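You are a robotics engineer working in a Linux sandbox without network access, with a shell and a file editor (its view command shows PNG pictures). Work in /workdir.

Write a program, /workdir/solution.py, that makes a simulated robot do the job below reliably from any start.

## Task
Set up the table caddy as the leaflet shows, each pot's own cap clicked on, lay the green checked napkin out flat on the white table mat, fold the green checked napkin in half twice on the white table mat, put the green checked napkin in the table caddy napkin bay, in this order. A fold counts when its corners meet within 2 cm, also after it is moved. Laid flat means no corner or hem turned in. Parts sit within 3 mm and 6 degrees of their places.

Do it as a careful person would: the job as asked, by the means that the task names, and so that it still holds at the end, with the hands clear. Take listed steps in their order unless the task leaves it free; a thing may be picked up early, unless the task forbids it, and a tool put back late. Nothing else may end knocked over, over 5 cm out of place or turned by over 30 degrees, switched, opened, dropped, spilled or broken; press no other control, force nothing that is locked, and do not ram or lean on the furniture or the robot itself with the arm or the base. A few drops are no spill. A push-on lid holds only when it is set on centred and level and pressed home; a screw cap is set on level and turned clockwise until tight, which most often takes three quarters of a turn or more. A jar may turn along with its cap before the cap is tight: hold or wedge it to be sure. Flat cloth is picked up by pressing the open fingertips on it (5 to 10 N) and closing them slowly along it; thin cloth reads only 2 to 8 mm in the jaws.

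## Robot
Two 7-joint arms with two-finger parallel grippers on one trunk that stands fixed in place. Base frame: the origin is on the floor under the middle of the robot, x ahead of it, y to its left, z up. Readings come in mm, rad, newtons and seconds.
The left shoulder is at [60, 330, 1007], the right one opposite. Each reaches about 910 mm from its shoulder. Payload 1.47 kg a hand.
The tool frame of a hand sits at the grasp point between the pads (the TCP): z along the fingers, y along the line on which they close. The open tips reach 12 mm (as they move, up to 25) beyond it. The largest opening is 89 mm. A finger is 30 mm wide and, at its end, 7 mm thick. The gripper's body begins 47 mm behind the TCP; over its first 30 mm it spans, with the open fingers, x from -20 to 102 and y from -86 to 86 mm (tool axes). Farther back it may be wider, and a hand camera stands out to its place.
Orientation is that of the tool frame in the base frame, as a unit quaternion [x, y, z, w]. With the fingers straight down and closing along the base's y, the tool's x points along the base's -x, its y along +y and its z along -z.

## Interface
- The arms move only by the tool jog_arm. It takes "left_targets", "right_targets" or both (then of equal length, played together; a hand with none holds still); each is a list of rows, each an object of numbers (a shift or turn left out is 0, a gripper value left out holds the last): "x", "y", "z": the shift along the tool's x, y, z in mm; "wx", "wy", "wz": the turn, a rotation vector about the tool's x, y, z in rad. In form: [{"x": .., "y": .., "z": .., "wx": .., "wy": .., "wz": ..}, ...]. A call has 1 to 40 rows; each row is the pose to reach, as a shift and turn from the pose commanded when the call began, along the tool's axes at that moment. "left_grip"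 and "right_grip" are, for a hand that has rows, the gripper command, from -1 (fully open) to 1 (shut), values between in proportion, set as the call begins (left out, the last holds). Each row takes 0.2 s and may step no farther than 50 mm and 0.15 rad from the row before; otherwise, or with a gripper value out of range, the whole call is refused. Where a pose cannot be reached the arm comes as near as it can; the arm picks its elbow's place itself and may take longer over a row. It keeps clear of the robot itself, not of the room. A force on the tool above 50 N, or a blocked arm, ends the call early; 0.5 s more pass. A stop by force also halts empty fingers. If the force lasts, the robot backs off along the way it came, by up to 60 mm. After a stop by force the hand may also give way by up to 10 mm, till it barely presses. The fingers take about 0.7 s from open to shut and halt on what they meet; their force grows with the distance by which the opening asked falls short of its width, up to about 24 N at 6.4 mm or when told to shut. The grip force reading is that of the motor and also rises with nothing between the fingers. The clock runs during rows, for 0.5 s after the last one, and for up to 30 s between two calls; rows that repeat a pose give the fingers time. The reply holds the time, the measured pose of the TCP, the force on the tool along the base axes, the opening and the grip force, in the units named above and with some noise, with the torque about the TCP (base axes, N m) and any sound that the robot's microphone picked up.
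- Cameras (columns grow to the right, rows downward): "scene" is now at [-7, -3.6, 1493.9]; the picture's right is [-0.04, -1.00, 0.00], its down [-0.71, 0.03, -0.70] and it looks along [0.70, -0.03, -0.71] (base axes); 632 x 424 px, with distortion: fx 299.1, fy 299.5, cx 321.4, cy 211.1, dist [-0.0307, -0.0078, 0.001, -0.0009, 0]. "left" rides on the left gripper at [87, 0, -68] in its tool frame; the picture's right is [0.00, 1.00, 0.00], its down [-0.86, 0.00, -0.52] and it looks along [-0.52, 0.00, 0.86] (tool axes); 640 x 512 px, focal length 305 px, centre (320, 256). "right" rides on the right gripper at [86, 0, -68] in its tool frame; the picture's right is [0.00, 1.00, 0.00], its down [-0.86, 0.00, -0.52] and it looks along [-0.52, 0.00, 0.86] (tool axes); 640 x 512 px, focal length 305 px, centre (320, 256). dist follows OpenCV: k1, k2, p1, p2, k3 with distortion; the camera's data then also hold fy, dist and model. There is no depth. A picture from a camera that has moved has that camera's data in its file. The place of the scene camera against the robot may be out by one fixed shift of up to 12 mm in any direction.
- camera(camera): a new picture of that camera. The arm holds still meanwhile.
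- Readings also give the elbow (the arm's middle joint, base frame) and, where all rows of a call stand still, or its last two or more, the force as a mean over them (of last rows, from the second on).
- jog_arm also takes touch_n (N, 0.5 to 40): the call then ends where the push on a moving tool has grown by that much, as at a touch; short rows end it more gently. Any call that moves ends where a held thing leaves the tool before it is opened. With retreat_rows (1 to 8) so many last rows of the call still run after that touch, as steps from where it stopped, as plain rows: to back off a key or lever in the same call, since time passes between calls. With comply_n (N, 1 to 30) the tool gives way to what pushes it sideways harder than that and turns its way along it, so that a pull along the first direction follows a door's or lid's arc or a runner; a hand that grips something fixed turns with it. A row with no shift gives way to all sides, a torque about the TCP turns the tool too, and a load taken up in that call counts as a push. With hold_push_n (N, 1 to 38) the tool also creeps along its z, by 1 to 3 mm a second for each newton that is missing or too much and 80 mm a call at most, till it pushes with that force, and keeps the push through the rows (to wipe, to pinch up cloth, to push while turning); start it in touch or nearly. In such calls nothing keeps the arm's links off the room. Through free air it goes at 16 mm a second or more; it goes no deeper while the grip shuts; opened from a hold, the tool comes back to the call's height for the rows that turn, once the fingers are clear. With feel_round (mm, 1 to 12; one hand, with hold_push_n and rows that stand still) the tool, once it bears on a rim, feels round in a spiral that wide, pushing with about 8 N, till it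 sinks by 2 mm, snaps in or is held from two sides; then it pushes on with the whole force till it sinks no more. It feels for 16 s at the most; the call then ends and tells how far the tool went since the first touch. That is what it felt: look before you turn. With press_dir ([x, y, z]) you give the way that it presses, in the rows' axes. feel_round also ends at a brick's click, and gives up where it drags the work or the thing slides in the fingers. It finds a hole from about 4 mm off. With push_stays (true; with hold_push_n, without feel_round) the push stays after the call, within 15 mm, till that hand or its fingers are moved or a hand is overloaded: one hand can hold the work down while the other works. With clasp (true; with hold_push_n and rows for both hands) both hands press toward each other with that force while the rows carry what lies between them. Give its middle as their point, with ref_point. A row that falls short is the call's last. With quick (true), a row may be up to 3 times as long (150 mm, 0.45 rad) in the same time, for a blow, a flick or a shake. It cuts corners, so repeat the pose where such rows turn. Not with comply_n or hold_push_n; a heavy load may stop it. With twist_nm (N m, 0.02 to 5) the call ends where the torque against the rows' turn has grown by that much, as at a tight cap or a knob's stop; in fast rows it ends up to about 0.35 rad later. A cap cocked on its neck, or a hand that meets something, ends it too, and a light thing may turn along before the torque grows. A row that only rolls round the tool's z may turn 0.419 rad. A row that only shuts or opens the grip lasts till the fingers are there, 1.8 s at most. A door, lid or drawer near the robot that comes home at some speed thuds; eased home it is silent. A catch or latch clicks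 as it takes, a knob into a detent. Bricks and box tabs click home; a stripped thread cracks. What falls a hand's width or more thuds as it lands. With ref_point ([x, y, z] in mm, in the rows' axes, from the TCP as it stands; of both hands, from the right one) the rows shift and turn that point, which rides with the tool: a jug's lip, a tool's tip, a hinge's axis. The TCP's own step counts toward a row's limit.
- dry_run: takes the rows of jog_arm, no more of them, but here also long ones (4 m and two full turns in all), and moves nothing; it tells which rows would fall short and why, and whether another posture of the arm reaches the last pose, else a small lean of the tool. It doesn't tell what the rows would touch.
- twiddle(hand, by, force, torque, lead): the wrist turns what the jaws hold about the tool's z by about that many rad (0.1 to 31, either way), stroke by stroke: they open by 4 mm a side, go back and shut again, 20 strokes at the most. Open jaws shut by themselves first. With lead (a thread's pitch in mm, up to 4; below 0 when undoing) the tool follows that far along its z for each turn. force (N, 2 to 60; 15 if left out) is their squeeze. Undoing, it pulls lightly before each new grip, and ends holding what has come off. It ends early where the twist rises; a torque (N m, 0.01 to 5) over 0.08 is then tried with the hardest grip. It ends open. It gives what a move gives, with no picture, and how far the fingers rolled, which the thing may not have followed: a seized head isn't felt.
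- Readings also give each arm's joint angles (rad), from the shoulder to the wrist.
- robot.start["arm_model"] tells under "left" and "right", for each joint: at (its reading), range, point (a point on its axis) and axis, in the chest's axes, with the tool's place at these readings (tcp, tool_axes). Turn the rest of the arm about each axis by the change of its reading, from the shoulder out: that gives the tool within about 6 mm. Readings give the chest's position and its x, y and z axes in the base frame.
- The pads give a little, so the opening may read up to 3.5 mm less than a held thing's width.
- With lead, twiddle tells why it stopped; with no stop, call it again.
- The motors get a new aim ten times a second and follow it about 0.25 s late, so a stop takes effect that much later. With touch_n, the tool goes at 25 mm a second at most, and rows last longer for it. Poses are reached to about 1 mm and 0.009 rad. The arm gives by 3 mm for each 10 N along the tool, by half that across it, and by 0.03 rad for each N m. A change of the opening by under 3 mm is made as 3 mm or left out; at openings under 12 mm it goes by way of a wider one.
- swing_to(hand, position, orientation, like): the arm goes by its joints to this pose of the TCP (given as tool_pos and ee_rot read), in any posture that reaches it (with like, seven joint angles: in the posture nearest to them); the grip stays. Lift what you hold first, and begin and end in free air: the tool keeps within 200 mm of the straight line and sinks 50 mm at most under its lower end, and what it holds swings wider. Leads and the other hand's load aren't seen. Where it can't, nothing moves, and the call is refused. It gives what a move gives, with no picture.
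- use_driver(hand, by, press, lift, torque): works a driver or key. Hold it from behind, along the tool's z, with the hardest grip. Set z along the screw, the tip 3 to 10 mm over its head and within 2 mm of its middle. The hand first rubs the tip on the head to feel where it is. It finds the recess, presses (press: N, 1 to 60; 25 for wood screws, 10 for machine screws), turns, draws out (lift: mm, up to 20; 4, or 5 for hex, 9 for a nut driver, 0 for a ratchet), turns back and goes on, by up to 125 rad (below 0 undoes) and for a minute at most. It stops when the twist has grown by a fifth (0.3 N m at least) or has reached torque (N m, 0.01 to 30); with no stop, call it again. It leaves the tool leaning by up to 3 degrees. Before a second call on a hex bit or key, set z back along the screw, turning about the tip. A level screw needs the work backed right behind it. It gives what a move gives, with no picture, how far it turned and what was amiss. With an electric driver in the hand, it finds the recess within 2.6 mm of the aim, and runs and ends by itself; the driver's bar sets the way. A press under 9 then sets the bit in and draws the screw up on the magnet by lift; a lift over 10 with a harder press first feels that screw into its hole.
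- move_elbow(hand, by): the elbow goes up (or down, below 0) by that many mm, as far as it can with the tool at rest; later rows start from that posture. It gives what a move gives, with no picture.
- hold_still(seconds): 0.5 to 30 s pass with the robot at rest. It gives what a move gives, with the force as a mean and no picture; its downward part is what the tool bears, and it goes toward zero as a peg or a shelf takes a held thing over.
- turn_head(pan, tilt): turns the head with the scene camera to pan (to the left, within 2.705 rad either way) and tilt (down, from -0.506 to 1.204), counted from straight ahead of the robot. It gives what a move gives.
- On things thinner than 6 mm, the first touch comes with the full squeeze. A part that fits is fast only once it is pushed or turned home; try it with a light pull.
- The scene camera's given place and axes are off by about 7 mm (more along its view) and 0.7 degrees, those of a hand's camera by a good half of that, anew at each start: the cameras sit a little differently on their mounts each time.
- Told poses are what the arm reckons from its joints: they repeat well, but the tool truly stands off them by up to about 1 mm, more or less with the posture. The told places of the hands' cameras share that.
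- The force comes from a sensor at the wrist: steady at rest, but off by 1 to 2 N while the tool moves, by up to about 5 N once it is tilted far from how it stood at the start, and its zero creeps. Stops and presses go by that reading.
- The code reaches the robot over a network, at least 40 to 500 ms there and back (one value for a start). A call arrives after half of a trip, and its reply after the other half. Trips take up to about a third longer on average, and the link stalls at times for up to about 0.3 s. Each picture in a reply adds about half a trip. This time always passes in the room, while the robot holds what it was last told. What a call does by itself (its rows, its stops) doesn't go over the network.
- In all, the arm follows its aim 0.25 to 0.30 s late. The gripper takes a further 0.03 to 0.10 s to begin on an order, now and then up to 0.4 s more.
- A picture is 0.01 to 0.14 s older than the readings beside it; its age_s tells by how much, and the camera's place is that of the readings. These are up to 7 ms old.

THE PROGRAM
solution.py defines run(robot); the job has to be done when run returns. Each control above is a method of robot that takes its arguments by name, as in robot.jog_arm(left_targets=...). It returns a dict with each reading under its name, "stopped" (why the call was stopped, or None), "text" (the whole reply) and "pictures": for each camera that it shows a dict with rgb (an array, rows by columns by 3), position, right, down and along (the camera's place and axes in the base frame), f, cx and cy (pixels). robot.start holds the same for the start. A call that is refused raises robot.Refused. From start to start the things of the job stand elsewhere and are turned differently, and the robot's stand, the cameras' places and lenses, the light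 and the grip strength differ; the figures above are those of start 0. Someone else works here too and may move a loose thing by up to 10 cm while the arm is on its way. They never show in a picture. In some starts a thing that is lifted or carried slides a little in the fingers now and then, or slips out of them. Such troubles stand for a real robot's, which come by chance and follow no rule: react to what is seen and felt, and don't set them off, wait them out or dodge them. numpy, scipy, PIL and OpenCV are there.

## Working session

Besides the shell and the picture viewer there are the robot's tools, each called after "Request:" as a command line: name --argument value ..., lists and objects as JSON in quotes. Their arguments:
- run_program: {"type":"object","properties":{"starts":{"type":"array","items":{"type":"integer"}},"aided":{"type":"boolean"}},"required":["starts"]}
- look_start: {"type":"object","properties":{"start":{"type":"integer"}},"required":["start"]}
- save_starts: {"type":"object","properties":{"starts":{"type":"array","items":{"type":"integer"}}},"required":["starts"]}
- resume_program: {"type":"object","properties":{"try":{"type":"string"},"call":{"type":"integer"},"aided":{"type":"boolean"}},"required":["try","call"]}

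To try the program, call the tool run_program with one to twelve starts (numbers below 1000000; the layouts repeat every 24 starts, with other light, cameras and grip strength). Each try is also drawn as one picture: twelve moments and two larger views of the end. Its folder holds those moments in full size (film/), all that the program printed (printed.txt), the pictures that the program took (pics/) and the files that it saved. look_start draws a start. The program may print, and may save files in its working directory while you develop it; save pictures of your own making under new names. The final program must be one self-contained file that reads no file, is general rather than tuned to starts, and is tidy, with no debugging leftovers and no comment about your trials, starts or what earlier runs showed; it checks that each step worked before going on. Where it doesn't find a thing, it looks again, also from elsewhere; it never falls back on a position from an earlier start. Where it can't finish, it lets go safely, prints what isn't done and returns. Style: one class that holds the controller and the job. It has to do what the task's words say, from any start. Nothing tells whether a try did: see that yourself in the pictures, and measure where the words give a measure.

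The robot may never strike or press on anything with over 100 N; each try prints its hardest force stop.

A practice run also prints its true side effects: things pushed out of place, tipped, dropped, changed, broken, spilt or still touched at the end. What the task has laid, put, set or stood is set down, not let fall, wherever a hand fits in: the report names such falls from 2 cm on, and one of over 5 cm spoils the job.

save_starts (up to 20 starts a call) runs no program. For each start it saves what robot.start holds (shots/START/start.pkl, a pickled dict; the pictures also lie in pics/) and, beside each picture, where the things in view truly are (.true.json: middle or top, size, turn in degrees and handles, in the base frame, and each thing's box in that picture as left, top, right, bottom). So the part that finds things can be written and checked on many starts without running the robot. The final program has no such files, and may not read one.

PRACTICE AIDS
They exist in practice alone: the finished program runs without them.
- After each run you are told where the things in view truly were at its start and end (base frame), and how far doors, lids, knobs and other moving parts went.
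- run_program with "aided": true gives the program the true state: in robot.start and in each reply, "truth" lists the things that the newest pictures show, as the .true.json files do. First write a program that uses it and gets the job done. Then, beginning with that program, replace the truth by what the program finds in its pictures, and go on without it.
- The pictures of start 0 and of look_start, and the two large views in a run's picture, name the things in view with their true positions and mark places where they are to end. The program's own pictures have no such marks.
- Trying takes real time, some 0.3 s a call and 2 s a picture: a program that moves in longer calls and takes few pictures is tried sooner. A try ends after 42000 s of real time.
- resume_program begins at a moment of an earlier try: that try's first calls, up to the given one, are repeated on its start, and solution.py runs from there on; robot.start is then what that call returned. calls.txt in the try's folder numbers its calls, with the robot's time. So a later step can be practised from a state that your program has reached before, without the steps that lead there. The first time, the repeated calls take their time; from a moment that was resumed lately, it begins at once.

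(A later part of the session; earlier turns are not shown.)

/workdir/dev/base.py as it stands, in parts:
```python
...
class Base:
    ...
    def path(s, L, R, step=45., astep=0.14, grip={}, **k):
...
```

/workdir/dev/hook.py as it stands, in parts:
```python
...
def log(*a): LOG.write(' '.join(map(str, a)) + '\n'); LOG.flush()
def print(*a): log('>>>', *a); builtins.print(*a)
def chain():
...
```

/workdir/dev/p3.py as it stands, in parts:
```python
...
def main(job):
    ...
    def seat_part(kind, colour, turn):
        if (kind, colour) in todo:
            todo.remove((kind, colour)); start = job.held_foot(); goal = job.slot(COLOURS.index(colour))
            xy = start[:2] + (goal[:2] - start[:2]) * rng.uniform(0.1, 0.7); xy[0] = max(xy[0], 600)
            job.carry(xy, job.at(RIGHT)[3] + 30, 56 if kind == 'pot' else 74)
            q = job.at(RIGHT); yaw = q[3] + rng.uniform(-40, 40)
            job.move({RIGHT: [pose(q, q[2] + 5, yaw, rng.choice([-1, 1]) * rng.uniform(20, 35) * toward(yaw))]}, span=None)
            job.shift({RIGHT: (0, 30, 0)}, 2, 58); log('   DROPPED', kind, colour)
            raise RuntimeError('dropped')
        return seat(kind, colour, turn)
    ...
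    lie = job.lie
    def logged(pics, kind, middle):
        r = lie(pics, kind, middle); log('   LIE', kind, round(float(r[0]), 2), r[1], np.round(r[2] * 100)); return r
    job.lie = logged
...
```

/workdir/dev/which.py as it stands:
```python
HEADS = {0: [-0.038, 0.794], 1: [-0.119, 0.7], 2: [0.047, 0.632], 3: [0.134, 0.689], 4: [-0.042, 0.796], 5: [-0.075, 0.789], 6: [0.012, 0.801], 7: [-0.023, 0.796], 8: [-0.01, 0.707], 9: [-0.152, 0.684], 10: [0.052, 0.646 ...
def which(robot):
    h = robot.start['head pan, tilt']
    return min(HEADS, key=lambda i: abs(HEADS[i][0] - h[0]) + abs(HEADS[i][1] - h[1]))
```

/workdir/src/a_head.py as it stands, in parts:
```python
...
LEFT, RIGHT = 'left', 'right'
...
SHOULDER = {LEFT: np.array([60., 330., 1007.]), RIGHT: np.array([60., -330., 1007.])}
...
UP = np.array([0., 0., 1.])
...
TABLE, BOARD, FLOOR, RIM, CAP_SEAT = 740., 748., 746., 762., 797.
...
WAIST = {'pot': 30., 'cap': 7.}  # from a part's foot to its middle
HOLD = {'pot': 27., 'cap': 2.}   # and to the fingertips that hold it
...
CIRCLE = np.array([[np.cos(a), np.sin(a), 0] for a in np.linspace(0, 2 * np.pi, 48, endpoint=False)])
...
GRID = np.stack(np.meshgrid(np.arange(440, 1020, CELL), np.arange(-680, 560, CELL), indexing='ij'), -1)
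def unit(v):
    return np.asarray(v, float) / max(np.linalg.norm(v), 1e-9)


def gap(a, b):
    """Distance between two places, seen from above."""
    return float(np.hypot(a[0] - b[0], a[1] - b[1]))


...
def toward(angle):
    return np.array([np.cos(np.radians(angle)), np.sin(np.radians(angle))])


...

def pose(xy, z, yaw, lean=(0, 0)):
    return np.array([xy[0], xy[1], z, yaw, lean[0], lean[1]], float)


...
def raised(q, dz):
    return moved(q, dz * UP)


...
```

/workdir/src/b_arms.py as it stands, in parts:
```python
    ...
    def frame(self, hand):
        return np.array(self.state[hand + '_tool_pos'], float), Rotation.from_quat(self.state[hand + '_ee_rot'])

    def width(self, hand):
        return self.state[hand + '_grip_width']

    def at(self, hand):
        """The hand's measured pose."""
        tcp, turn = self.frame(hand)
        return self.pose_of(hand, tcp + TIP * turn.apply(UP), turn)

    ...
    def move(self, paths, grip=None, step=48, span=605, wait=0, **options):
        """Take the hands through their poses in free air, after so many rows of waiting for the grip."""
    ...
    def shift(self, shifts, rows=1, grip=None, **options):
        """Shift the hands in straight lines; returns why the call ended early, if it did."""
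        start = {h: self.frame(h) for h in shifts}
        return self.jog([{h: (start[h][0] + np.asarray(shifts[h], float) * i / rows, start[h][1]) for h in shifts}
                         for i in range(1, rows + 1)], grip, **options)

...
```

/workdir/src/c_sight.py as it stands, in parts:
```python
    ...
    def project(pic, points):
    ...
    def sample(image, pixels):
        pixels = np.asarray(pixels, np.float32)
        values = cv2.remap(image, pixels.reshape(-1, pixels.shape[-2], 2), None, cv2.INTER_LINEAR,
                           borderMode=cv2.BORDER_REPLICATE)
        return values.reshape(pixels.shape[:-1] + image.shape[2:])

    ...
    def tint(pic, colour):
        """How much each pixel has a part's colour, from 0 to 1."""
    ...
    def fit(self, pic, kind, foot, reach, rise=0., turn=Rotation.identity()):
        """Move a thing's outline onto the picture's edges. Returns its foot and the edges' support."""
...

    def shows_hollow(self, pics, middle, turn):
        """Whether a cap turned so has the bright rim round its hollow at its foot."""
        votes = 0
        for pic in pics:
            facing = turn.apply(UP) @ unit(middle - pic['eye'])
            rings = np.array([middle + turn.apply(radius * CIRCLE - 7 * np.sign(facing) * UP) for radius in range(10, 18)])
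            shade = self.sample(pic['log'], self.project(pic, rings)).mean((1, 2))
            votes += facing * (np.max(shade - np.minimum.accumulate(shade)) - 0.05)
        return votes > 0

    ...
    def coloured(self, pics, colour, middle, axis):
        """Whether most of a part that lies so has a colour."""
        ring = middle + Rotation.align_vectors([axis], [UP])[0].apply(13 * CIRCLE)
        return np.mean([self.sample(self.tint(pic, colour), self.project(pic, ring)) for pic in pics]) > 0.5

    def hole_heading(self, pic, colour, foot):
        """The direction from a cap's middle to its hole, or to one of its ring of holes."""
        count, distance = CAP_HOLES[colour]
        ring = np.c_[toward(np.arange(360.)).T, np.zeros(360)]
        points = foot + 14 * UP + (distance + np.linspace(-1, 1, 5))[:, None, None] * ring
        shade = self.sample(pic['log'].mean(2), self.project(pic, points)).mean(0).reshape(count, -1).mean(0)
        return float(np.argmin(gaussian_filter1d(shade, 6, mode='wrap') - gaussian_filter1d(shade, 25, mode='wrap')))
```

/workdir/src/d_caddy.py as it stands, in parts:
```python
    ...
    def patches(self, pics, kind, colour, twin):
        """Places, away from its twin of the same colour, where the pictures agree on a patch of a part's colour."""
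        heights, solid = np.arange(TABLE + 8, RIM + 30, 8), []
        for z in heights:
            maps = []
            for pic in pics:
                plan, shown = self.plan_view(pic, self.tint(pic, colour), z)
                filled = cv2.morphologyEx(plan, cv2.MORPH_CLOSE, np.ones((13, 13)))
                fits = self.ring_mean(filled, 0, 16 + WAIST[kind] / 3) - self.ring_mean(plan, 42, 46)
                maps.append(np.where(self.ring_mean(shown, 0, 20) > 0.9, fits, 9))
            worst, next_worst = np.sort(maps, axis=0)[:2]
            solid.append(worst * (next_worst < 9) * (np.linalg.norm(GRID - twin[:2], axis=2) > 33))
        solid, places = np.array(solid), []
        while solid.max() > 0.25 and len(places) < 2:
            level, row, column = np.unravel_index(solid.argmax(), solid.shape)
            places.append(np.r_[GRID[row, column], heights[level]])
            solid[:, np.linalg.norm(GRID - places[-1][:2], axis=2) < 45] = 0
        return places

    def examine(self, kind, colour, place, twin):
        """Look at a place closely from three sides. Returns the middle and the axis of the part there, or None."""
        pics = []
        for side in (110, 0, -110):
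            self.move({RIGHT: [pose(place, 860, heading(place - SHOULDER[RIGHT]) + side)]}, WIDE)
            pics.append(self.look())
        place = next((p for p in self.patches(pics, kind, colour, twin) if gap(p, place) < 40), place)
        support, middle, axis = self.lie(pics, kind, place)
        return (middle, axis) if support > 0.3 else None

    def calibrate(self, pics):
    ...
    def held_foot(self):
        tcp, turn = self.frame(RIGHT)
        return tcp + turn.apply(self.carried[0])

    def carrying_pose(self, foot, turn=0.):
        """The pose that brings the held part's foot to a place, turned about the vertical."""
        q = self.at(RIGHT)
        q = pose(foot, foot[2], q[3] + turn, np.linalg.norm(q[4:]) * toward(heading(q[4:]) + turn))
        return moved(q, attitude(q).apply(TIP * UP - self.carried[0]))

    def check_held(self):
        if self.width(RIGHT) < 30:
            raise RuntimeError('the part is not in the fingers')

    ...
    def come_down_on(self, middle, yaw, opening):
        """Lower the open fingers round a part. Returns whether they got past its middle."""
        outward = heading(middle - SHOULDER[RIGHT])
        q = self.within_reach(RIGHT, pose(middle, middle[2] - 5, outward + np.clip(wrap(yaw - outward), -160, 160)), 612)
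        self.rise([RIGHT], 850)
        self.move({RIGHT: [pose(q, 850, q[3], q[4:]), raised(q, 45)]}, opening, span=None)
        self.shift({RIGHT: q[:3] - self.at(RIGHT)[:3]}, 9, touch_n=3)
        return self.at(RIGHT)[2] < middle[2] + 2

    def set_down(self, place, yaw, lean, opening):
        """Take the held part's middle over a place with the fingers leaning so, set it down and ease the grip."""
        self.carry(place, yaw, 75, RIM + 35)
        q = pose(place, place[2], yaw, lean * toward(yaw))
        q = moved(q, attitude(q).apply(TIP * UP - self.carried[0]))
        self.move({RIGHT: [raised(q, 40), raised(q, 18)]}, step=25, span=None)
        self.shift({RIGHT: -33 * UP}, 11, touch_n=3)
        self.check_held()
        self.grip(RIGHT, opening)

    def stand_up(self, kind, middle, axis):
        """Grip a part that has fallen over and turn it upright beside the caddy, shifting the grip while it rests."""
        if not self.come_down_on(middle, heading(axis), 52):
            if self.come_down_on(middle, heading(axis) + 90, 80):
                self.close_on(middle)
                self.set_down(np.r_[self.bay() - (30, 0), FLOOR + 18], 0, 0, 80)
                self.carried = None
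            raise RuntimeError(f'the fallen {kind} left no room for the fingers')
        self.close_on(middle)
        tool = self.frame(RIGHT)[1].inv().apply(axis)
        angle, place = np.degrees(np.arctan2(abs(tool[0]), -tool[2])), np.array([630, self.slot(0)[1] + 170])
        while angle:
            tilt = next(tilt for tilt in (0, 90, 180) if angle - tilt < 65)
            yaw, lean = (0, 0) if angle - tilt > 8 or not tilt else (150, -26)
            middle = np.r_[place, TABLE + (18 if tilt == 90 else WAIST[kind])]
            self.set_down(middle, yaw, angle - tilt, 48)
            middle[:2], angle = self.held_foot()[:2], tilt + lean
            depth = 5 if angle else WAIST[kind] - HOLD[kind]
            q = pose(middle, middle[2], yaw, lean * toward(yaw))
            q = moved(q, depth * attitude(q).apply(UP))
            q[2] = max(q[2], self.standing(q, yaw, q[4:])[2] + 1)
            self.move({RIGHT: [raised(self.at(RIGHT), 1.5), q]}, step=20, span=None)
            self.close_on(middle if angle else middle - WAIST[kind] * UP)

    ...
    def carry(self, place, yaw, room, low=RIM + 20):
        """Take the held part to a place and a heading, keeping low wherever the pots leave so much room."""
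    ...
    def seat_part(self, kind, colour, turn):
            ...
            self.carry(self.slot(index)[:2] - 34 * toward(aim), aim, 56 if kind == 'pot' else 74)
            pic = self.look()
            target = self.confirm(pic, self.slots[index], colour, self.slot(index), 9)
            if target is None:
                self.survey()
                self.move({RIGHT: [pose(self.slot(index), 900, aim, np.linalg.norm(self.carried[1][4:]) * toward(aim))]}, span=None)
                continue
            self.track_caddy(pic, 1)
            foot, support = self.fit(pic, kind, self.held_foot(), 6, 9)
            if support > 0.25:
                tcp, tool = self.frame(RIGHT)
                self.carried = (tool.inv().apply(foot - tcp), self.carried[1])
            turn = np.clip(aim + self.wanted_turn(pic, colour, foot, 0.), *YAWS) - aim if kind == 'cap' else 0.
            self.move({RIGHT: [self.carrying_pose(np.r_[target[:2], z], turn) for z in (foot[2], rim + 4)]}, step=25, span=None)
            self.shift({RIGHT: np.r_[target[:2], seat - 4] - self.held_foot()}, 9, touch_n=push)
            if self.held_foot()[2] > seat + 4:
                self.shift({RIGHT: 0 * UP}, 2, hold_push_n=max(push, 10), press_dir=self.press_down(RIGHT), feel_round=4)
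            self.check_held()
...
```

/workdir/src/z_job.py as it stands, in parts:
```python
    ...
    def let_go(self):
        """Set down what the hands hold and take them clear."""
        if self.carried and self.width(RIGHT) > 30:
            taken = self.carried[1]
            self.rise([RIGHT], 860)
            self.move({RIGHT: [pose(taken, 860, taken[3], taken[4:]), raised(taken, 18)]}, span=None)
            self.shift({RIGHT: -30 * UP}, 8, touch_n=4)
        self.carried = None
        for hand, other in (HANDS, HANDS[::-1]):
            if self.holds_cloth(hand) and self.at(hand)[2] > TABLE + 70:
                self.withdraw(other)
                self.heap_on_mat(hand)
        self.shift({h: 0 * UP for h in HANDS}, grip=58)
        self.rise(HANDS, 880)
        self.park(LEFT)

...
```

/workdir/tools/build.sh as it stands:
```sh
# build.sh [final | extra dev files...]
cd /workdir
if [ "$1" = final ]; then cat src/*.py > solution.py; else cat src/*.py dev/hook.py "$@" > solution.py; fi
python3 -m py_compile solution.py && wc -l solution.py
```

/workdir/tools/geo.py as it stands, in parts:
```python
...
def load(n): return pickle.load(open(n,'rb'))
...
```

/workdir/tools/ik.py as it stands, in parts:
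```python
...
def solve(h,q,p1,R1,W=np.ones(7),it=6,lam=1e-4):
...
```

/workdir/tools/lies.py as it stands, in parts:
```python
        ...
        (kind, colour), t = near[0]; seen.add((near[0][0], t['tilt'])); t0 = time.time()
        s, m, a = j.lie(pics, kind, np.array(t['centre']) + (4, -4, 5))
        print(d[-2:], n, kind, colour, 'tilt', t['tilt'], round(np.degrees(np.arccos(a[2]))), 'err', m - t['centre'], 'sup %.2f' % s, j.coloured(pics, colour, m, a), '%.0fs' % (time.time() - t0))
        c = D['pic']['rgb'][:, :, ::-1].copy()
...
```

View /workdir/view/a.png

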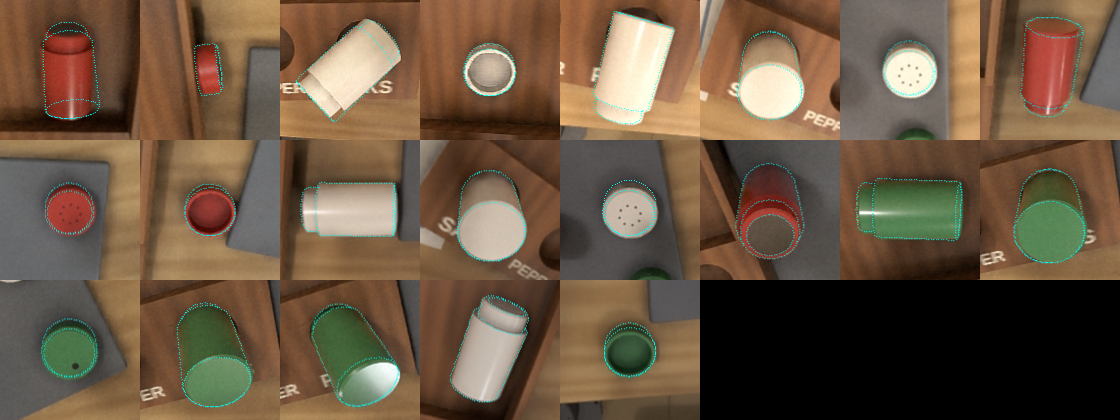

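```bash
cd /workdir; python3 - <<'E'
p='src/c_sight.py'; s=open(p).read()
a=s.index("    def shows_hollow"); b=s.index("    def hole_heading")
s=s[:a]+'''    def shows_hollow(self, pics, middle, axis):
        """Whether a cap that lies so has the bright rim round its hollow at its foot."""
        votes = 0
        for pic in pics:
            facing = axis @ unit(middle - pic['eye'])
            rings = np.array([middle + tipped(axis).apply(r * CIRCLE - 7 * np.sign(facing) * UP) for r in range(10, 18)])
            shade = self.sample(pic['log'], self.project(pic, rings)).mean((1, 2))
            votes += facing * (np.max(shade - np.minimum.accumulate(shade)) - 0.05)
        return votes > 0

    def lie(self, pics, kind, colour, place):
        """How a part near a place lies: its middle and its axis from foot to top. None if it is not there."""
        def tried(middle, axis, reach):
            half = WAIST[kind] * axis
            feet, supports = zip(*(self.fit(pic, kind, middle - half, reach, turn=tipped(axis)) for pic in pics))
            across = [np.eye(3) - np.outer(*[unit(foot + half - pic['eye'])] * 2) for pic, foot in zip(pics, feet)]
            met = np.linalg.solve(sum(across), sum(a @ (foot + half) for a, foot in zip(across, feet)))
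            miss = np.mean([np.linalg.norm(a @ (foot + half - met)) for a, foot in zip(across, feet)])
            return np.mean(supports) - 0.01 * miss, met, axis

        def best(fits, count):
            return sorted(fits, key=lambda fit: -fit[0])[:count]

        fits = best([tried(place, np.r_[np.sqrt(1 - z * z) * toward(137.5 * i), z], 14)
                     for i, z in enumerate(np.linspace(1, -1, 100))], 5)
        fits = [tried(middle, sign * axis, 6) for _, middle, axis in fits for sign in (1, -1)]
        for step, count in ((0.22, 10), (0.14, 6), (0.08, 4), (0.04, 2)):
            fits = [best([tried(middle, unit(tipped(axis).apply(UP + step * way)), 4) for way in [0, *CIRCLE[::8]]], 1)[0]
                    for _, middle, axis in best(fits, count)]
        support, middle, axis = best(fits, 1)[0]
        if kind == 'cap' and abs(axis[2]) > 0.5 and not self.shows_hollow(pics, middle, axis):
            axis = -axis
        ring = middle + tipped(axis).apply(13 * CIRCLE)
        tinted = np.mean([self.sample(self.tint(pic, colour), self.project(pic, ring)) for pic in pics])
        return (middle, axis) if support > 0.25 and tinted > 0.5 and middle[2] > TABLE else None

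'''+s[b:]
open(p,'w').write(s)
p='src/a_head.py'; s=open(p).read()
s=s.replace('''def pose(xy''','''def tipped(axis):
    """The shortest turn from straight up to an axis."""
    return Rotation.align_vectors([axis], [UP])[0]


def pose(xy''')
open(p,'w').write(s)
p='src/d_caddy.py'; s=open(p).read()
s=s.replace("""        place = next((p for p in self.patches(pics, kind, colour, twin) if gap(p, place) < 40), place)
        support, middle, axis = self.lie(pics, kind, place)
        return (middle, axis) if support > 0.3 else None
""","""        return self.lie(pics, kind, colour, next((p for p in self.patches(pics, kind, colour, twin) if gap(p, place) < 40), place))
""")
s=s.replace("16 + WAIST[kind] / 3","16 + WAIST[kind] / 3.5")
s=s.replace("(np.linalg.norm(GRID - twin[:2], axis=2) > 33))","(np.linalg.norm(GRID - twin[:2], axis=2) > 33)\n                         * (np.linalg.norm(GRID - SHOULDER[RIGHT][:2], axis=2) < 830))")
s=s.replace("self.width(RIGHT) < 30","self.width(RIGHT) < 10")
s=s.replace("""        self.carry(place, yaw, 75, RIM + 35)
""","""        q = self.at(RIGHT)
        self.move({RIGHT: [raised(q, 25), pose(q, q[2] + 40, q[3])]}, step=30, span=615)
        self.carry(place, yaw, 75, RIM + 35)
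""")
s=s.replace("""            tilt = next(tilt for tilt in (0, 90, 180) if angle - tilt < 65)
""","""            tilt = 0 if angle < (70 if kind == 'pot' else 100) else 90 if angle < 156 else 180
""").replace("self.set_down(middle, yaw, angle - tilt, 48)","self.set_down(middle, yaw, min(angle - tilt + tilt / 18 * (kind == 'cap'), 70), 46)")
s=s.replace("""            foot, support = self.fit(pic, kind, self.held_foot(), 6, 9)
""","""            foot, support = max((self.fit(pic, kind, self.held_foot() - slid * UP, 7, 6) for slid in np.arange(0, HOLD[kind] + 6, 7)),
                                key=lambda found: found[1])
""")
open(p,'w').write(s)
p='src/z_job.py'; s=open(p).read()
s=s.replace("self.width(RIGHT) > 30","self.width(RIGHT) > 10")
open(p,'w').write(s)
p='tools/lies.py'; s=open(p).read()
s=s.replace("s, m, a = j.lie(pics, kind, np.array(t['centre']) + (4, -4, 5))","m, a = j.lie(pics, kind, colour, np.array(t['centre']) + (4, -4, 5))").replace("'sup %.2f' % s, j.coloured(pics, colour, m, a), ","")
open(p,'w').write(s)
E
python3 tools/lies.py 34
cat > tools/held.py <<'E'
import sys; sys.path.insert(0, 'tools'); from offline import *; import offline
j = job(); E = {'pot': [], 'cap': []}; UP = G['UP']
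for f in sorted(glob.glob('runs/0*/p*_seat_part.pkl')):
    D = pickle.load(open(f, 'rb')); p, _ = offline.pic(j, f); tip = j.at('right')[:3]; ax = j.frame('right')[1].apply(UP)
    for t in D['truth'] or []:
        c = np.array(t.get('centre', (0, 0, 0)))
        if t.get('tilt', 99) < 30 and t['size'][0] == 36 and np.linalg.norm(c - tip) < 30 and G['gap'](c, tip) < 12 and 'mount' in D:
            kind = 'pot' if t['size'][2] == 60 else 'cap'; true = c - G['WAIST'][kind] * UP; guess = tip - G['HOLD'][kind] * UP
            foot, s = max((j.fit(p, kind, guess - slid * UP, 7, 6) for slid in np.arange(0, G['HOLD'][kind] + 6, 7)), key=lambda r: r[1])
            old = j.fit(p, kind, guess, 6, 9)[0]; E[kind].append(np.r_[foot - true, old - true])
            if np.abs(foot - true).max() > 3.5 or np.abs(old - true).max() > 3.5: print(f[5:21], kind, t['tilt'], foot - true, old - true, round(s, 2))
for k, e in E.items(): print(k, len(e), np.median(e, 0), np.percentile(np.abs(e), 90, 0))
E
python3 tools/held.py
```

```text
85 11 pot red tilt 90 91 err [-1.1 -0.6 -0.3] 10s
85 26 cap red tilt 90 89 err [-0.7 -0.4  2.3] 7s
86 8 pot white tilt 67 66 err [0.5 0.9 1.4] 11s
86 23 cap white tilt 180 180 err [1.2 0.8 1.3] 7s
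87 8 pot white tilt 74 75 err [-0.6  0.5  0.3] 11s
87 35 pot white tilt 180 180 err [ 0.1 -0.2  0.9] 11s
87 50 cap white tilt 0 2 err [-0.5  0.4 -1. ] 7s
88 11 pot red tilt 90 90 err [ 0.3 -1.   1.5] 9s
88 36 cap red tilt 0 0 err [ 0.5 -0.4 -1. ] 6s
88 43 cap red tilt 180 173 err [ 0.6 -0.8 -2.1] 7s
89 8 pot white tilt 90 90 err [ 1.  -0.   0.8] 11s
89 31 pot white tilt 180 180 err [ 0.6 -0.4  0.8] 12s
89 40 cap white tilt 0 1 err [ 0.9 -0.2 -1. ] 8s
90 31 pot red tilt 0 0 err [ 0.2 -0.5  2.6] 12s
90 41 pot green tilt 90 90 err [0.1 0.9 1.7] 10s
90 49 pot green tilt 180 180 err [0.3 0.5 1.3] 11s
90 73 cap green tilt 0 2 err [-0.1  0.4 -0.4] 8s
90 91 pot green tilt 167 169 err [-0.4  0.6  0. ] 11s
90 145 pot green tilt 154 155 err [0.8 0.1 0.5] 11s
91 8 pot white tilt 90 89 err [0.9 0.3 0.7] 11s
91 35 cap green tilt 180 169 err [-0.4  0.4 -2.6] 7s
028_start12/p11_ pot 0 [1.8 1.  0.9] [ 1.1 -1.  -5.6] 0.49
028_start21/p11_ pot 0 [ 1.1 -1.8 -6. ] [ 0.1  3.7 -0.2] 0.4
031_start66/p11_ pot 0 [-1.  -3.1 -5.5] [-0.9 -3.2 -5.5] 0.44
031_start68/p11_ pot 0 [ 0.5 -2.8 -4.3] [ 0.3 -4.  -6.2] 0.42
034_start90/p08_ pot 2 [2.2 1.5 1.7] [ 0.9  1.8 22.7] 0.44
034_start90/p09_ pot 22 [ 2.5  1.9 -3.4] [ 1.   6.7 16.6] 0.37
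034_start90/p22_ pot 8 [ 3.  -5.9 -2.8] [-0.5  0.3 21.6] 0.36
034_start90/p23_ pot 4 [-0.2  2.4  2.4] [-4.5 13.7 29.1] 0.44
pot 94 [ 0.7 -0.5  0.1  0.6 -0.4  0.2] [1.6 1.6 1.7 1.4 1.6 2. ]
cap 78 [ 0.6 -0.8 -0.1  0.6 -0.8 -0.1] [1.4 1.8 1.6 1.4 1.7 1.6]
```

```bash
cd /workdir; sed -i 's/min(angle - tilt + tilt \/ 18 \* (kind == .cap.), 70)/min(angle - tilt + 5 * (tilt == 90), 70)/' src/d_caddy.py; grep -n "tilt == 90), 70" src/d_caddy.py | wc -l; awk '/#187 /{f=1} f' runs/034_start91/log.txt | grep "LIE\|Trouble\|come_down" | cut -c1-120 | head -12; grep -A22 "DROPPED pot" runs/034_start88/log.txt | grep -v "look\|survey\|let_go\|rise\|park\|caddy" | cut -c1-100 | head -3; awk '/DROPPED pot/{f=1} f' runs/034_start88/log.txt | grep "LIE\|Trouble\|come_down\|set_down\|grip" | cut -c1-100 | head -12
```

```text
1
>>> Trouble: the part is not in the fingers
   LIE cap 0.35 [ 551.7 -258.9  753.5] [-94.  25. -25.]
#203 t=517 move<come_down_on r[553,-259,794,165,0,0] w=51.8 Fz=-0.1 e=-339
#204 t=520 shift<come_down_on r[552,-259,761,165,0,0] w=51.8 Fz=0.3 e=-341
#206 t=530 move<come_down_on r[555,-260,796,-105,0,0] w=81.3 Fz=4.8 e=-304
#207 t=531 shift<come_down_on r[555,-260,796,-105,1,0] w=80.6 Fz=2.2 e=-304
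>>> Trouble: the fallen cap left no room for the fingers
   LIE cap 0.34 [ 555.3 -256.2  758.3] [ 85. -35.  38.]
#224 t=573 move<come_down_on r[556,-257,799,-22,0,0] w=51.5 Fz=-0.1 e=-319
#225 t=576 shift<come_down_on r[555,-256,761,-22,0,0] w=51.5 Fz=0.9 e=-322
#227 t=582 move<come_down_on r[556,-256,798,67,0,0] w=80.0 Fz=1.1 e=-334
#228 t=583 shift<come_down_on r[556,-256,798,67,0,0] w=80.0 Fz=1.0 e=-334
   DROPPED pot red
>>> Trouble: dropped
#41 t=80 move<examine r[645,-346,861,109,0,0] w=88.7 Fz=-0.6 e=-340
>>> Trouble: dropped
   LIE pot 0.41 [ 653.8 -345.3  761.4] [-99.  13.  -5.]
#47 t=104 move<come_down_on r[653,-346,801,159,0,0] w=51.5 Fz=0.1 e=-360
#48 t=106 shift<come_down_on r[654,-346,764,159,0,0] w=51.5 Fz=1.0 e=-363
#50 t=115 move<come_down_on r[653,-345,801,-98,0,0] w=80.0 Fz=0.3 e=-276
#51 t=118 shift<come_down_on r[654,-345,757,-97,0,0] w=79.7 Fz=0.1 e=-274
#52 t=119 shift<grip r[654,-345,757,-97,0,0] w=60.1 Fz=0.2 e=-274
#54 t=126 move<set_down r[736,-223,778,0,0,0] w=60.1 Fz=-0.4 e=-279
#55 t=128 shift<set_down r[736,-224,763,0,0,0] w=60.1 Fz=0.5 e=-278
#56 t=129 shift<grip r[735,-224,762,0,0,0] w=80.0 Fz=0.1 e=-278
>>> Trouble: the fallen pot left no room for the fingers
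   LIE pot 0.28 [ 746.5 -512.5  736.3] [20. -4. 98.]
```

```bash
cd /workdir; python3 - <<'E'
p='src/d_caddy.py'; s=open(p).read()
s=s.replace("""        self.move({RIGHT: [pose(q, 850, q[3], q[4:]), raised(q, 45)]}, opening, span=None)
        self.shift({RIGHT: q[:3] - self.at(RIGHT)[:3]}, 9, touch_n=3)
""","""        self.move({RIGHT: [pose(q, z, q[3], q[4:]) for z in (850, 828)]}, opening, span=None)
        self.shift({RIGHT: q[:3] - self.at(RIGHT)[:3]}, 18, touch_n=3)
""")
s=s.replace("""            foot, support = max((self.fit(pic, kind, self.held_foot() - slid * UP, 7, 6) for slid in np.arange(0, HOLD[kind] + 6, 7)),
                                key=lambda found: found[1])
""","""            fits = {slid: self.fit(pic, kind, self.held_foot() - slid * UP, 7, 5) for slid in np.arange(0, HOLD[kind] + 6, 7)}
            foot, support = fits[max(fits, key=lambda slid: fits[slid][1] - 0.02 * (slid > 0))]
""")
open(p,'w').write(s)
p='dev/p3.py'; s=open(p).read()
s=s.replace("max(xy[0], 600)","max(xy[0], 635)").replace("""    def logged(pics, kind, middle):
        r = lie(pics, kind, middle); log('   LIE', kind, round(float(r[0]), 2), r[1], np.round(r[2] * 100)); return r""","""    def logged(pics, kind, colour, middle):
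        r = lie(pics, kind, colour, middle); log('   LIE', kind, colour, middle, r and (r[0], np.round(r[1] * 100))); return r""")
open(p,'w').write(s)
p='dev/hook.py'; s=open(p).read()
s=s.replace("def print(*a): log('>>>', *a); builtins.print(*a)","def print(*a): log('>>>', *a); a[0] == 'Trouble:' or builtins.print(*a)")
open(p,'w').write(s)
E
bash tools/build.sh dev/which.py dev/p3.py
```

```text
1514 solution.py
```

Request:
run_program --starts '[84,85,86,87,89,90,91,92]' --aided true

```text
start 84: the program ran to its end; ended at 786 s after 302 calls; force stops 1, the hardest at 52 N; side effects: caddy picks is still touched; picture: runs/035_start84/film.png
truly, at the start (base frame, mm): wooden table caddy middle [705.0, -260.0, 756.0], turned -93.0 degrees; salt cellar middle [605.0, -418.0, 778.0], turned 180.0 degrees; pepper pot middle [675.0, -418.0, 778.0], turned 180.0 degrees; toothpick pot middle [745.0, -418.0, 778.0], turned 180.0 degrees; white pot cap middle [675.0, -488.0, 755.0], turned 180.0 degrees; red pot cap middle [745.0, -488.0, 755.0], turned 180.0 degrees; green pot cap middle [605.0, -488.0, 755.0], turned 180.0 degrees; green checked napkin middle [688.0, 350.0, 759.0], its own corners [[692.0, 364.0, 741.0], [604.0, 409.0, 741.0], [657.0, 300.0, 741.0], [834.0, 322.0, 741.0]], 25% lying open; white table mat top [735.0, 79.0, 740.0], turned -90.0 degrees; table caddy napkin bay top [738.0, -261.0, 746.0], turned -93.0 degrees
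truly, at the end (base frame, mm): wooden table caddy middle [708.0, -262.0, 756.0], turned -94.0 degrees; salt cellar middle [613.0, -189.0, 776.0], turned 100.0 degrees; pepper pot middle [609.0, -255.0, 776.0], turned -93.0 degrees; toothpick pot middle [675.0, -304.0, 887.0], turned 122.0 degrees; white pot cap middle [613.0, -189.0, 804.0], turned -96.0 degrees; red pot cap middle [609.0, -255.0, 804.0], turned -94.0 degrees; green pot cap middle [657.0, -331.0, 753.0], turned -71.0 degrees; green checked napkin middle [688.0, 350.0, 759.0], its own corners [[692.0, 364.0, 741.0], [604.0, 409.0, 741.0], [657.0, 300.0, 741.0], [834.0, 322.0, 741.0]], 25% lying open; white table mat top [735.0, 79.0, 740.0], turned -90.0 degrees; table caddy napkin bay top [741.0, -264.0, 746.0], turned -94.0 degrees; little grey board middle [676.0, -452.0, 744.0], turned -90.0 degrees; table caddy leaflet middle [1078.0, -99.0, 873.0], turned -83.0 degrees
CRASH     raise RuntimeError('giving up')
RuntimeError: giving up

start 85: the program ran to its end; ended at 535 s after 227 calls; force stops 0; side effects: none; picture: runs/035_start85/film.png
truly, at the start (base frame, mm): wooden table caddy middle [696.0, -250.0, 756.0], turned -89.0 degrees; salt cellar middle [596.0, -407.0, 778.0], turned 175.0 degrees; pepper pot middle [666.0, -413.0, 778.0], turned 175.0 degrees; toothpick pot middle [735.0, -420.0, 778.0], turned 175.0 degrees; white pot cap middle [659.0, -483.0, 755.0], turned 175.0 degrees; red pot cap middle [729.0, -490.0, 755.0], turned 175.0 degrees; green pot cap middle [589.0, -477.0, 755.0], turned 175.0 degrees; green checked napkin middle [688.0, 350.0, 759.0], its own corners [[692.0, 364.0, 741.0], [604.0, 409.0, 741.0], [657.0, 300.0,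 741.0], [834.0, 322.0, 741.0]], 25% lying open; white table mat top [735.0, 79.0, 740.0], turned -90.0 degrees; table caddy napkin bay top [729.0, -249.0, 746.0], turned -89.0 degrees
truly, at the end (base frame, mm): wooden table caddy middle [696.0, -250.0, 756.0], turned -88.0 degrees; salt cellar middle [594.0, -187.0, 776.0], turned -89.0 degrees; pepper pot middle [595.0, -252.0, 776.0], turned -88.0 degrees; white pot cap middle [594.0, -187.0, 805.0], turned -89.0 degrees; green checked napkin middle [688.0, 350.0, 759.0], its own corners [[692.0, 364.0, 741.0], [604.0, 409.0, 741.0], [657.0, 300.0, 741.0], [834.0, 322.0, 741.0]], 25% lying open; white table mat top [735.0, 79.0, 740.0], turned -90.0 degrees; table caddy napkin bay top [729.0, -249.0, 746.0], turned -88.0 degrees; little grey board middle [663.0, -448.0, 744.0], turned -95.0 degrees; table caddy leaflet middle [1066.0, -87.0, 873.0], turned -75.0 degrees
CRASH     raise RuntimeError('giving up')
RuntimeError: giving up

start 86: the program ran to its end; ended at 408 s after 178 calls; force stops 0; side effects: none; picture: runs/035_start86/film.png
truly, at the start (base frame, mm): wooden table caddy middle [698.0, -219.0, 756.0], turned -84.0 degrees; salt cellar middle [610.0, -417.0, 778.0], turned -180.0 degrees; pepper pot middle [680.0, -417.0, 778.0], turned -180.0 degrees; toothpick pot middle [750.0, -416.0, 778.0], turned -180.0 degrees; white pot cap middle [681.0, -487.0, 755.0], turned -180.0 degrees; red pot cap middle [751.0, -486.0, 755.0], turned -180.0 degrees; green pot cap middle [611.0, -487.0, 755.0], turned -180.0 degrees; green checked napkin middle [688.0, 350.0, 759.0], its own corners [[692.0, 364.0, 741.0], [604.0, 409.0, 741.0], [657.0, 300.0, 741.0],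 [834.0, 322.0, 741.0]], 25% lying open; white table mat top [735.0, 79.0, 740.0], turned -90.0 degrees; table caddy napkin bay top [731.0, -216.0, 746.0], turned -84.0 degrees
truly, at the end (base frame, mm): wooden table caddy middle [699.0, -218.0, 756.0], turned -85.0 degrees; salt cellar middle [594.0, -162.0, 776.0], turned 83.0 degrees; pepper pot middle [599.0, -228.0, 776.0], turned -86.0 degrees; toothpick pot middle [606.0, -294.0, 776.0], turned -83.0 degrees; white pot cap middle [594.0, -162.0, 804.0], turned 140.0 degrees; red pot cap middle [599.0, -228.0, 804.0], turned -85.0 degrees; green pot cap middle [606.0, -294.0, 804.0], turned -85.0 degrees; green checked napkin middle [688.0, 350.0, 759.0], its own corners [[692.0, 364.0, 741.0], [604.0, 409.0, 741.0], [657.0, 300.0, 741.0], [834.0, 322.0, 741.0]], 25% lying open; white table mat top [735.0, 79.0, 740.0], turned -90.0 degrees; table caddy napkin bay top [732.0, -215.0, 746.0], turned -85.0 degrees; little grey board middle [683.0, -452.0, 744.0], turned -89.0 degrees

start 87: the program ran to its end; ended at 794 s after 356 calls; force stops 0; side effects: none; picture: runs/035_start87/film.png
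truly, at the start (base frame, mm): wooden table caddy middle [704.0, -222.0, 756.0], turned -96.0 degrees; salt cellar middle [587.0, -405.0, 778.0], turned 167.0 degrees; pepper pot middle [655.0, -421.0, 778.0], turned 167.0 degrees; toothpick pot middle [723.0, -437.0, 778.0], turned 167.0 degrees; white pot cap middle [639.0, -489.0, 755.0], turned 167.0 degrees; red pot cap middle [707.0, -505.0, 755.0], turned 167.0 degrees; green pot cap middle [571.0, -473.0, 755.0], turned 167.0 degrees; green checked napkin middle [688.0, 350.0, 759.0], its own corners [[692.0, 364.0, 741.0], [604.0, 409.0, 741.0], [657.0, 300.0, 741.0], [834.0, 322.0, 741.0]], 25% lying open; white table mat top [735.0, 79.0, 740.0], turned -90.0 degrees; table caddy napkin bay top [737.0, -226.0, 746.0], turned -96.0 degrees
truly, at the end (base frame, mm): wooden table caddy middle [707.0, -224.0, 756.0], turned -97.0 degrees; salt cellar middle [616.0, -146.0, 776.0], turned -117.0 degrees; pepper pot middle [608.0, -212.0, 776.0], turned -95.0 degrees; toothpick pot middle [600.0, -277.0, 776.0], turned -97.0 degrees; white pot cap middle [616.0, -146.0, 804.0], turned -97.0 degrees; red pot cap middle [608.0, -212.0, 804.0], turned -97.0 degrees; green pot cap middle [600.0, -277.0, 804.0], turned -101.0 degrees; green checked napkin middle [688.0, 350.0, 759.0], its own corners [[692.0, 364.0, 741.0], [604.0, 409.0, 741.0], [657.0, 300.0, 741.0], [834.0, 322.0, 741.0]], 25% lying open; white table mat top [735.0, 79.0, 740.0], turned -90.0 degrees; table caddy napkin bay top [740.0, -228.0, 746.0], turned -97.0 degrees; little grey board middle [649.0, -455.0, 744.0], turned -103.0 degrees

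start 89: the program ran to its end; ended at 1176 s after 370 calls; force stops 0; side effects: none; picture: runs/035_start89/film.png
truly, at the start (base frame, mm): wooden table caddy middle [688.0, -218.0, 756.0], turned -104.0 degrees; salt cellar middle [608.0, -417.0, 778.0], turned 177.0 degrees; pepper pot middle [677.0, -420.0, 778.0], turned 177.0 degrees; toothpick pot middle [747.0, -423.0, 778.0], turned 177.0 degrees; white pot cap middle [674.0, -490.0, 755.0], turned 177.0 degrees; red pot cap middle [744.0, -493.0, 755.0], turned 177.0 degrees; green pot cap middle [604.0, -487.0, 755.0], turned 177.0 degrees; green checked napkin middle [688.0, 350.0, 759.0], its own corners [[692.0, 364.0, 741.0], [604.0, 409.0, 741.0], [657.0, 300.0, 741.0], [834.0, 322.0, 741.0]], 25% lying open; white table mat top [735.0, 79.0, 740.0], turned -90.0 degrees; table caddy napkin bay top [720.0, -226.0, 746.0], turned -104.0 degrees
truly, at the end (base frame, mm): wooden table caddy middle [689.0, -217.0, 756.0], turned -104.0 degrees; salt cellar middle [677.0, -24.0, 758.0], turned -106.0 degrees; toothpick pot middle [747.0, -423.0, 778.0], turned 177.0 degrees; green checked napkin middle [688.0, 350.0, 759.0], its own corners [[692.0, 364.0, 741.0], [604.0, 409.0, 741.0], [657.0, 300.0, 741.0], [834.0, 322.0, 741.0]], 25% lying open; white table mat top [735.0, 79.0, 740.0], turned -90.0 degrees; table caddy napkin bay top [721.0, -225.0, 746.0], turned -104.0 degrees; table caddy leaflet middle [1043.0, -135.0, 873.0], turned -71.0 degrees; little grey board middle [676.0, -455.0, 744.0], turned -93.0 degrees
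CRASH     raise RuntimeError('giving up')
RuntimeError: giving up

start 90: the program ran to its end; ended at 525 s after 248 calls; force stops 0; side effects: none; picture: runs/035_start90/film.png
truly, at the start (base frame, mm): wooden table caddy middle [731.0, -243.0, 756.0], turned -91.0 degrees; salt cellar middle [619.0, -434.0, 778.0], turned -171.0 degrees; pepper pot middle [688.0, -423.0, 778.0], turned -171.0 degrees; toothpick pot middle [757.0, -412.0, 778.0], turned -171.0 degrees; white pot cap middle [699.0, -492.0, 755.0], turned -171.0 degrees; red pot cap middle [768.0, -482.0, 755.0], turned -171.0 degrees; green pot cap middle [630.0, -503.0, 755.0], turned -171.0 degrees; green checked napkin middle [688.0, 351.0, 759.0], its own corners [[692.0, 364.0, 741.0], [603.0, 409.0, 741.0], [656.0, 300.0, 741.0], [834.0, 322.0, 741.0]], 25% lying open; white table mat top [735.0, 79.0, 740.0], turned -90.0 degrees; table caddy napkin bay top [764.0, -244.0, 746.0], turned -91.0 degrees; little grey board middle [693.0, -458.0, 744.0], turned -81.0 degrees
truly, at the end (base frame, mm): wooden table caddy middle [732.0, -246.0, 756.0], turned -92.0 degrees; salt cellar middle [634.0, -176.0, 776.0], turned -87.0 degrees; pepper pot middle [632.0, -242.0, 776.0], turned -88.0 degrees; toothpick pot middle [630.0, -309.0, 776.0], turned -132.0 degrees; white pot cap middle [634.0, -176.0, 804.0], turned -92.0 degrees; red pot cap middle [632.0, -242.0, 804.0], turned -92.0 degrees; green pot cap middle [624.0, -386.0, 747.0], turned -177.0 degrees; green checked napkin middle [688.0, 351.0, 759.0], its own corners [[692.0, 364.0, 741.0], [603.0, 409.0, 741.0], [656.0, 300.0, 741.0], [834.0, 322.0, 741.0]], 25% lying open; white table mat top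 [735.0, 79.0, 740.0], turned -90.0 degrees; table caddy napkin bay top [765.0, -247.0, 746.0], turned -92.0 degrees; little grey board middle [696.0, -457.0, 744.0], turned -82.0 degrees
CRASH     raise RuntimeError('giving up')
RuntimeError: giving up

start 91: the program ran to its end; ended at 1793 s after 622 calls; force stops 0; side effects: caddy picks is still touched; picture: runs/035_start91/film.png
truly, at the start (base frame, mm): wooden table caddy middle [696.0, -234.0, 756.0], turned -105.0 degrees; salt cellar middle [605.0, -418.0, 778.0], turned 180.0 degrees; pepper pot middle [675.0, -418.0, 778.0], turned 180.0 degrees; toothpick pot middle [745.0, -418.0, 778.0], turned 180.0 degrees; white pot cap middle [675.0, -488.0, 755.0], turned 180.0 degrees; red pot cap middle [745.0, -488.0, 755.0], turned 180.0 degrees; green pot cap middle [605.0, -488.0, 755.0], turned 180.0 degrees; green checked napkin middle [688.0, 350.0, 759.0], its own corners [[692.0, 364.0, 741.0], [604.0, 409.0, 741.0], [657.0, 300.0, 741.0], [834.0, 322.0, 741.0]], 25% lying open; white table mat top [735.0, 79.0, 740.0], turned -90.0 degrees; table caddy napkin bay top [727.0, -242.0, 746.0], turned -105.0 degrees
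truly, at the end (base frame, mm): wooden table caddy middle [677.0, -42.0, 756.0], turned -89.0 degrees; salt cellar middle [577.0, -44.0, 776.0], turned -29.0 degrees; pepper pot middle [579.0, -110.0, 776.0], turned -85.0 degrees; toothpick pot middle [640.0, -27.0, 943.0], turned 52.0 degrees; white pot cap middle [675.0, -488.0, 755.0], turned 180.0 degrees; red pot cap middle [745.0, -488.0, 755.0], turned 180.0 degrees; green pot cap middle [605.0, -488.0, 755.0], turned 180.0 degrees; green checked napkin middle [688.0, 350.0, 759.0], its own corners [[692.0, 364.0, 741.0], [604.0, 409.0, 741.0], [657.0, 300.0, 741.0], [834.0, 322.0, 741.0]], 25% lying open; white table mat top [735.0, 79.0, 740.0], turned -90.0 degrees; table caddy napkin bay top [710.0, -41.0, 746.0], turned -89.0 degrees; table caddy leaflet middle [1048.0, -134.0, 873.0], turned -84.0 degrees
CRASH     raise RuntimeError('giving up')
RuntimeError: giving up

start 92: the program ran to its end; ended at 892 s after 388 calls; force stops 1, the hardest at 53 N; side effects: none; picture: runs/035_start92/film.png
truly, at the start (base frame, mm): wooden table caddy middle [739.0, -227.0, 756.0], turned -99.0 degrees; salt cellar middle [605.0, -418.0, 778.0], turned 180.0 degrees; pepper pot middle [675.0, -418.0, 778.0], turned 180.0 degrees; toothpick pot middle [745.0, -418.0, 778.0], turned 180.0 degrees; white pot cap middle [675.0, -488.0, 755.0], turned 180.0 degrees; red pot cap middle [745.0, -488.0, 755.0], turned 180.0 degrees; green pot cap middle [605.0, -488.0, 755.0], turned 180.0 degrees; green checked napkin middle [688.0, 350.0, 759.0], its own corners [[692.0, 364.0, 741.0], [604.0, 409.0, 741.0], [657.0, 300.0, 741.0], [834.0, 322.0, 741.0]], 25% lying open; white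 table mat top [735.0, 79.0, 740.0], turned -90.0 degrees; table caddy napkin bay top [771.0, -232.0, 746.0], turned -99.0 degrees
truly, at the end (base frame, mm): wooden table caddy middle [725.0, -229.0, 756.0], turned -102.0 degrees; salt cellar middle [642.0, -144.0, 776.0], turned 46.0 degrees; pepper pot middle [628.0, -208.0, 776.0], turned -102.0 degrees; toothpick pot middle [604.0, -272.0, 784.0], turned 121.0 degrees; white pot cap middle [642.0, -144.0, 804.0], turned -102.0 degrees; red pot cap middle [628.0, -208.0, 804.0], turned -103.0 degrees; green pot cap middle [666.0, -301.0, 753.0], turned -7.0 degrees; green checked napkin middle [688.0, 350.0, 759.0], its own corners [[692.0, 364.0, 741.0], [604.0, 409.0, 741.0], [657.0, 300.0, 741.0], [834.0, 322.0, 741.0]], 25% lying open; white table mat top [735.0, 79.0, 740.0], turned -90.0 degrees; table caddy napkin bay top [757.0, -236.0, 746.0], turned -102.0 degrees; little grey board middle [678.0, -459.0, 744.0], turned -93.0 degrees; table caddy leaflet middle [1070.0, -127.0, 873.0], turned -89.0 degrees
CRASH     raise RuntimeError('giving up')
RuntimeError: giving up
```

```bash
cd /workdir; for s in 84 85 86 87 89 90 91 92; do echo "== $s"; grep "LIE\|Trouble\|DROPPED" runs/035_start$s/log.txt | grep -v "Trouble: dropped" | sed 's/array//g; s/>>> Trouble:/T:/; s/  */ /g; s/a move was stopped: stopped in row//' | cut -c1-105 | uniq -c | awk '{$1=($1>1?$1"x":"")}1' | head -13; done
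```

```text
== 84
 DROPPED pot white
 LIE pot white [ 648. -306. 772.] (([ 650.9, -305.6, 774.5]), ([-92., 3., 39.]))
 DROPPED cap green
 LIE cap green [ 534. -324. 748.] (([ 534.3, -323.1, 746.5]), ([ -3., -13., -99.]))
 T: the fallen cap left no room for the fingers
 LIE cap green [ 714. -266. 756.] (([ 713.3, -265.6, 754.2]), ([ 0., 0., -100.]))
 T: the part is not in the fingers
 LIE cap green [ 572. -312. 748.] None
 LIE cap green [ 580. -298. 748.] None
 LIE cap green [664. -28. 748.] (([663.4, -26.3, 748.5]), ([ -4., -0., -100.]))
 T: the green cap did not click on
3x T: a move fell short
== 85
 DROPPED pot red
 LIE pot red [ 658. -304. 780.] (([ 657.7, -305.9, 777.4]), ([ 0., 0., 100.]))
 T: the white cap is not sitting on its pot
 LIE cap white [ 572. -160. 748.] None
 LIE cap white [ 704. -104. 748.] (([ 702. , -101.4, 753.1]), ([ 2., -98., 17.]))
 T: the part is not in the fingers
 LIE cap white [ 572. -160. 748.] None
 LIE cap white [ 706. -104. 748.] (([ 706. , -102.2, 751.7]), ([ 1., -99., 16.]))
 T: the part is not in the fingers
 LIE cap white [ 572. -160. 748.] None
 LIE cap white [ 704. -102. 748.] (([ 703.5, -101.9, 751.6]), ([ -1., -98., 19.]))
 T: the part is not in the fingers
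 LIE cap white [ 570. -160. 748.] None
== 86
 T: 7 (right hand): the held thing left the tool; the commanded pose is now the measured one
 LIE pot white [ 568. -378. 756.] (([ 566.5, -378. , 759.4]), ([-92., -40., 2.]))
 DROPPED cap white
 LIE cap white [ 612. -398. 764.] (([ 611.7, -397.8, 756.2]), ([ 0., 0., -100.]))
== 87
 DROPPED pot white
 LIE pot white [ 730. -156. 772.] (([ 722.6, -146.6, 764.6]), ([-86., 50., -0.]))
 T: the fallen pot left no room for the fingers
 LIE pot white [ 696. -244. 764.] (([ 696.8, -246.2, 764.4]), ([-10., -99., 0.]))
 DROPPED cap green
 LIE cap green [ 574. -344. 756.] (([ 572.2, -344.1, 745.3]), ([-17., 5., -98.]))
 T: the fallen cap left no room for the fingers
 LIE cap green [ 710. -230. 756.] (([ 709.7, -229.2, 750.4]), ([-15., 6., -99.]))
 T: the part is not in the fingers
 LIE cap green [ 568. -264. 748.] None
 LIE cap green [ 578. -250. 748.] None
 LIE cap green [664. 26. 748.] (([662.2, 27.1, 747.7]), ([ -2., 3., -100.]))
 T: the part is not in the fingers
== 89
 DROPPED pot white
 LIE pot white [ 618. -364. 772.] (([ 617.5, -357.5, 765.4]), ([ -2., -3., -100.]))
 T: 8 (right hand): the held thing left the tool; the commanded pose is now the measured one
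 LIE pot white [574. -74. 772.] None
 LIE pot white [566. -66. 748.] None
 LIE pot white [616. -48. 788.] None
 LIE pot white [710. -84. 748.] None
 T: the white pot was not found
2x LIE pot white [ 676. -490. 748.] None
 LIE pot white [570. -58. 748.] None
 LIE pot white [596. -50. 780.] None
 LIE pot white [566. -68. 748.] None
 LIE pot white [710. -84. 748.] None
== 90
 DROPPED pot green
 LIE pot green [ 688. -298. 764.] (([ 686.9, -298.9, 766.5]), ([ 3., 100., 4.]))
 DROPPED cap green
 LIE cap green [ 624. -386. 748.] (([ 624.6, -384.7, 746.9]), ([ -1., -1., 100.]))
 T: the fingers met something above the green cap
 LIE cap green [ 624. -386. 748.] (([ 624.5, -384.7, 747.1]), ([ -0., -0., 100.]))
 T: the fingers met something above the green cap
 LIE cap green [ 624. -386. 748.] (([ 624.2, -384.8, 747.3]), ([ -0., -0., 100.]))
 T: the fingers met something above the green cap
 LIE cap green [ 624. -386. 748.] (([ 624.7, -384.7, 747.1]), ([ -2., -3., 100.]))
 T: the fingers met something above the green cap
 LIE cap green [ 624. -386. 748.] (([ 624.7, -384.7, 746.8]), ([ -0., -0., 100.]))
 T: the fingers met something above the green cap
== 91
 T: 7 (right hand): the held thing left the tool; the commanded pose is now the measured one
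 LIE pot white [ 622. -360. 780.] (([ 624. , -354. , 764.8]), ([ 0., 0., -100.]))
 T: the fallen pot left no room for the fingers
 LIE pot white [ 704. -248. 780.] (([ 699. , -241.4, 771.3]), ([ 0., 0., -100.]))
 T: the white pot is not standing in its well
 LIE pot white [578. -80. 764.] None
 LIE pot white [ 608. -144. 788.] (([ 609.2, -144.8, 777.3]), ([ -0., -2., -100.]))
 LIE pot green [ 606. -488. 748.] None
 LIE pot green [ 746. -400. 780.] (([ 753.6, -410.6, 774.5]), ([-28., -23., 93.]))
 T: the part is not in the fingers
 LIE pot green [ 632. -468. 788.] None
2x LIE pot green [664. 30. 788.] None
 T: the green pot was not found
== 92
 DROPPED pot white
 LIE pot white [ 612. -278. 780.] (([ 616.6, -277.7, 779.3]), ([-94., -20., 29.]))
 T: 5 (right hand): the held thing left the tool; the commanded pose is now the measured one
 LIE pot green [ 742. -412. 780.] (([ 744. , -412.9, 778.9]), ([ 0., 0., 100.]))
 T: the part is not in the fingers
 LIE cap red [ 674. -462. 748.] (([ 672.2, -463.4, 754. ]), ([ 2., -0., 100.]))
 DROPPED cap green
 LIE cap green [ 566. -364. 748.] (([ 564.8, -364.7, 745.6]), ([-16., 9., -98.]))
 T: the part is not in the fingers
 LIE cap green [ 615.6 -239.1 755. ] None
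 LIE cap green [ 610. -246. 748.] None
 LIE cap green [664. 34. 748.] (([663.9, 35.2, 747.5]), ([ -4., -0., -100.]))
 T: the part is not in the fingers
```

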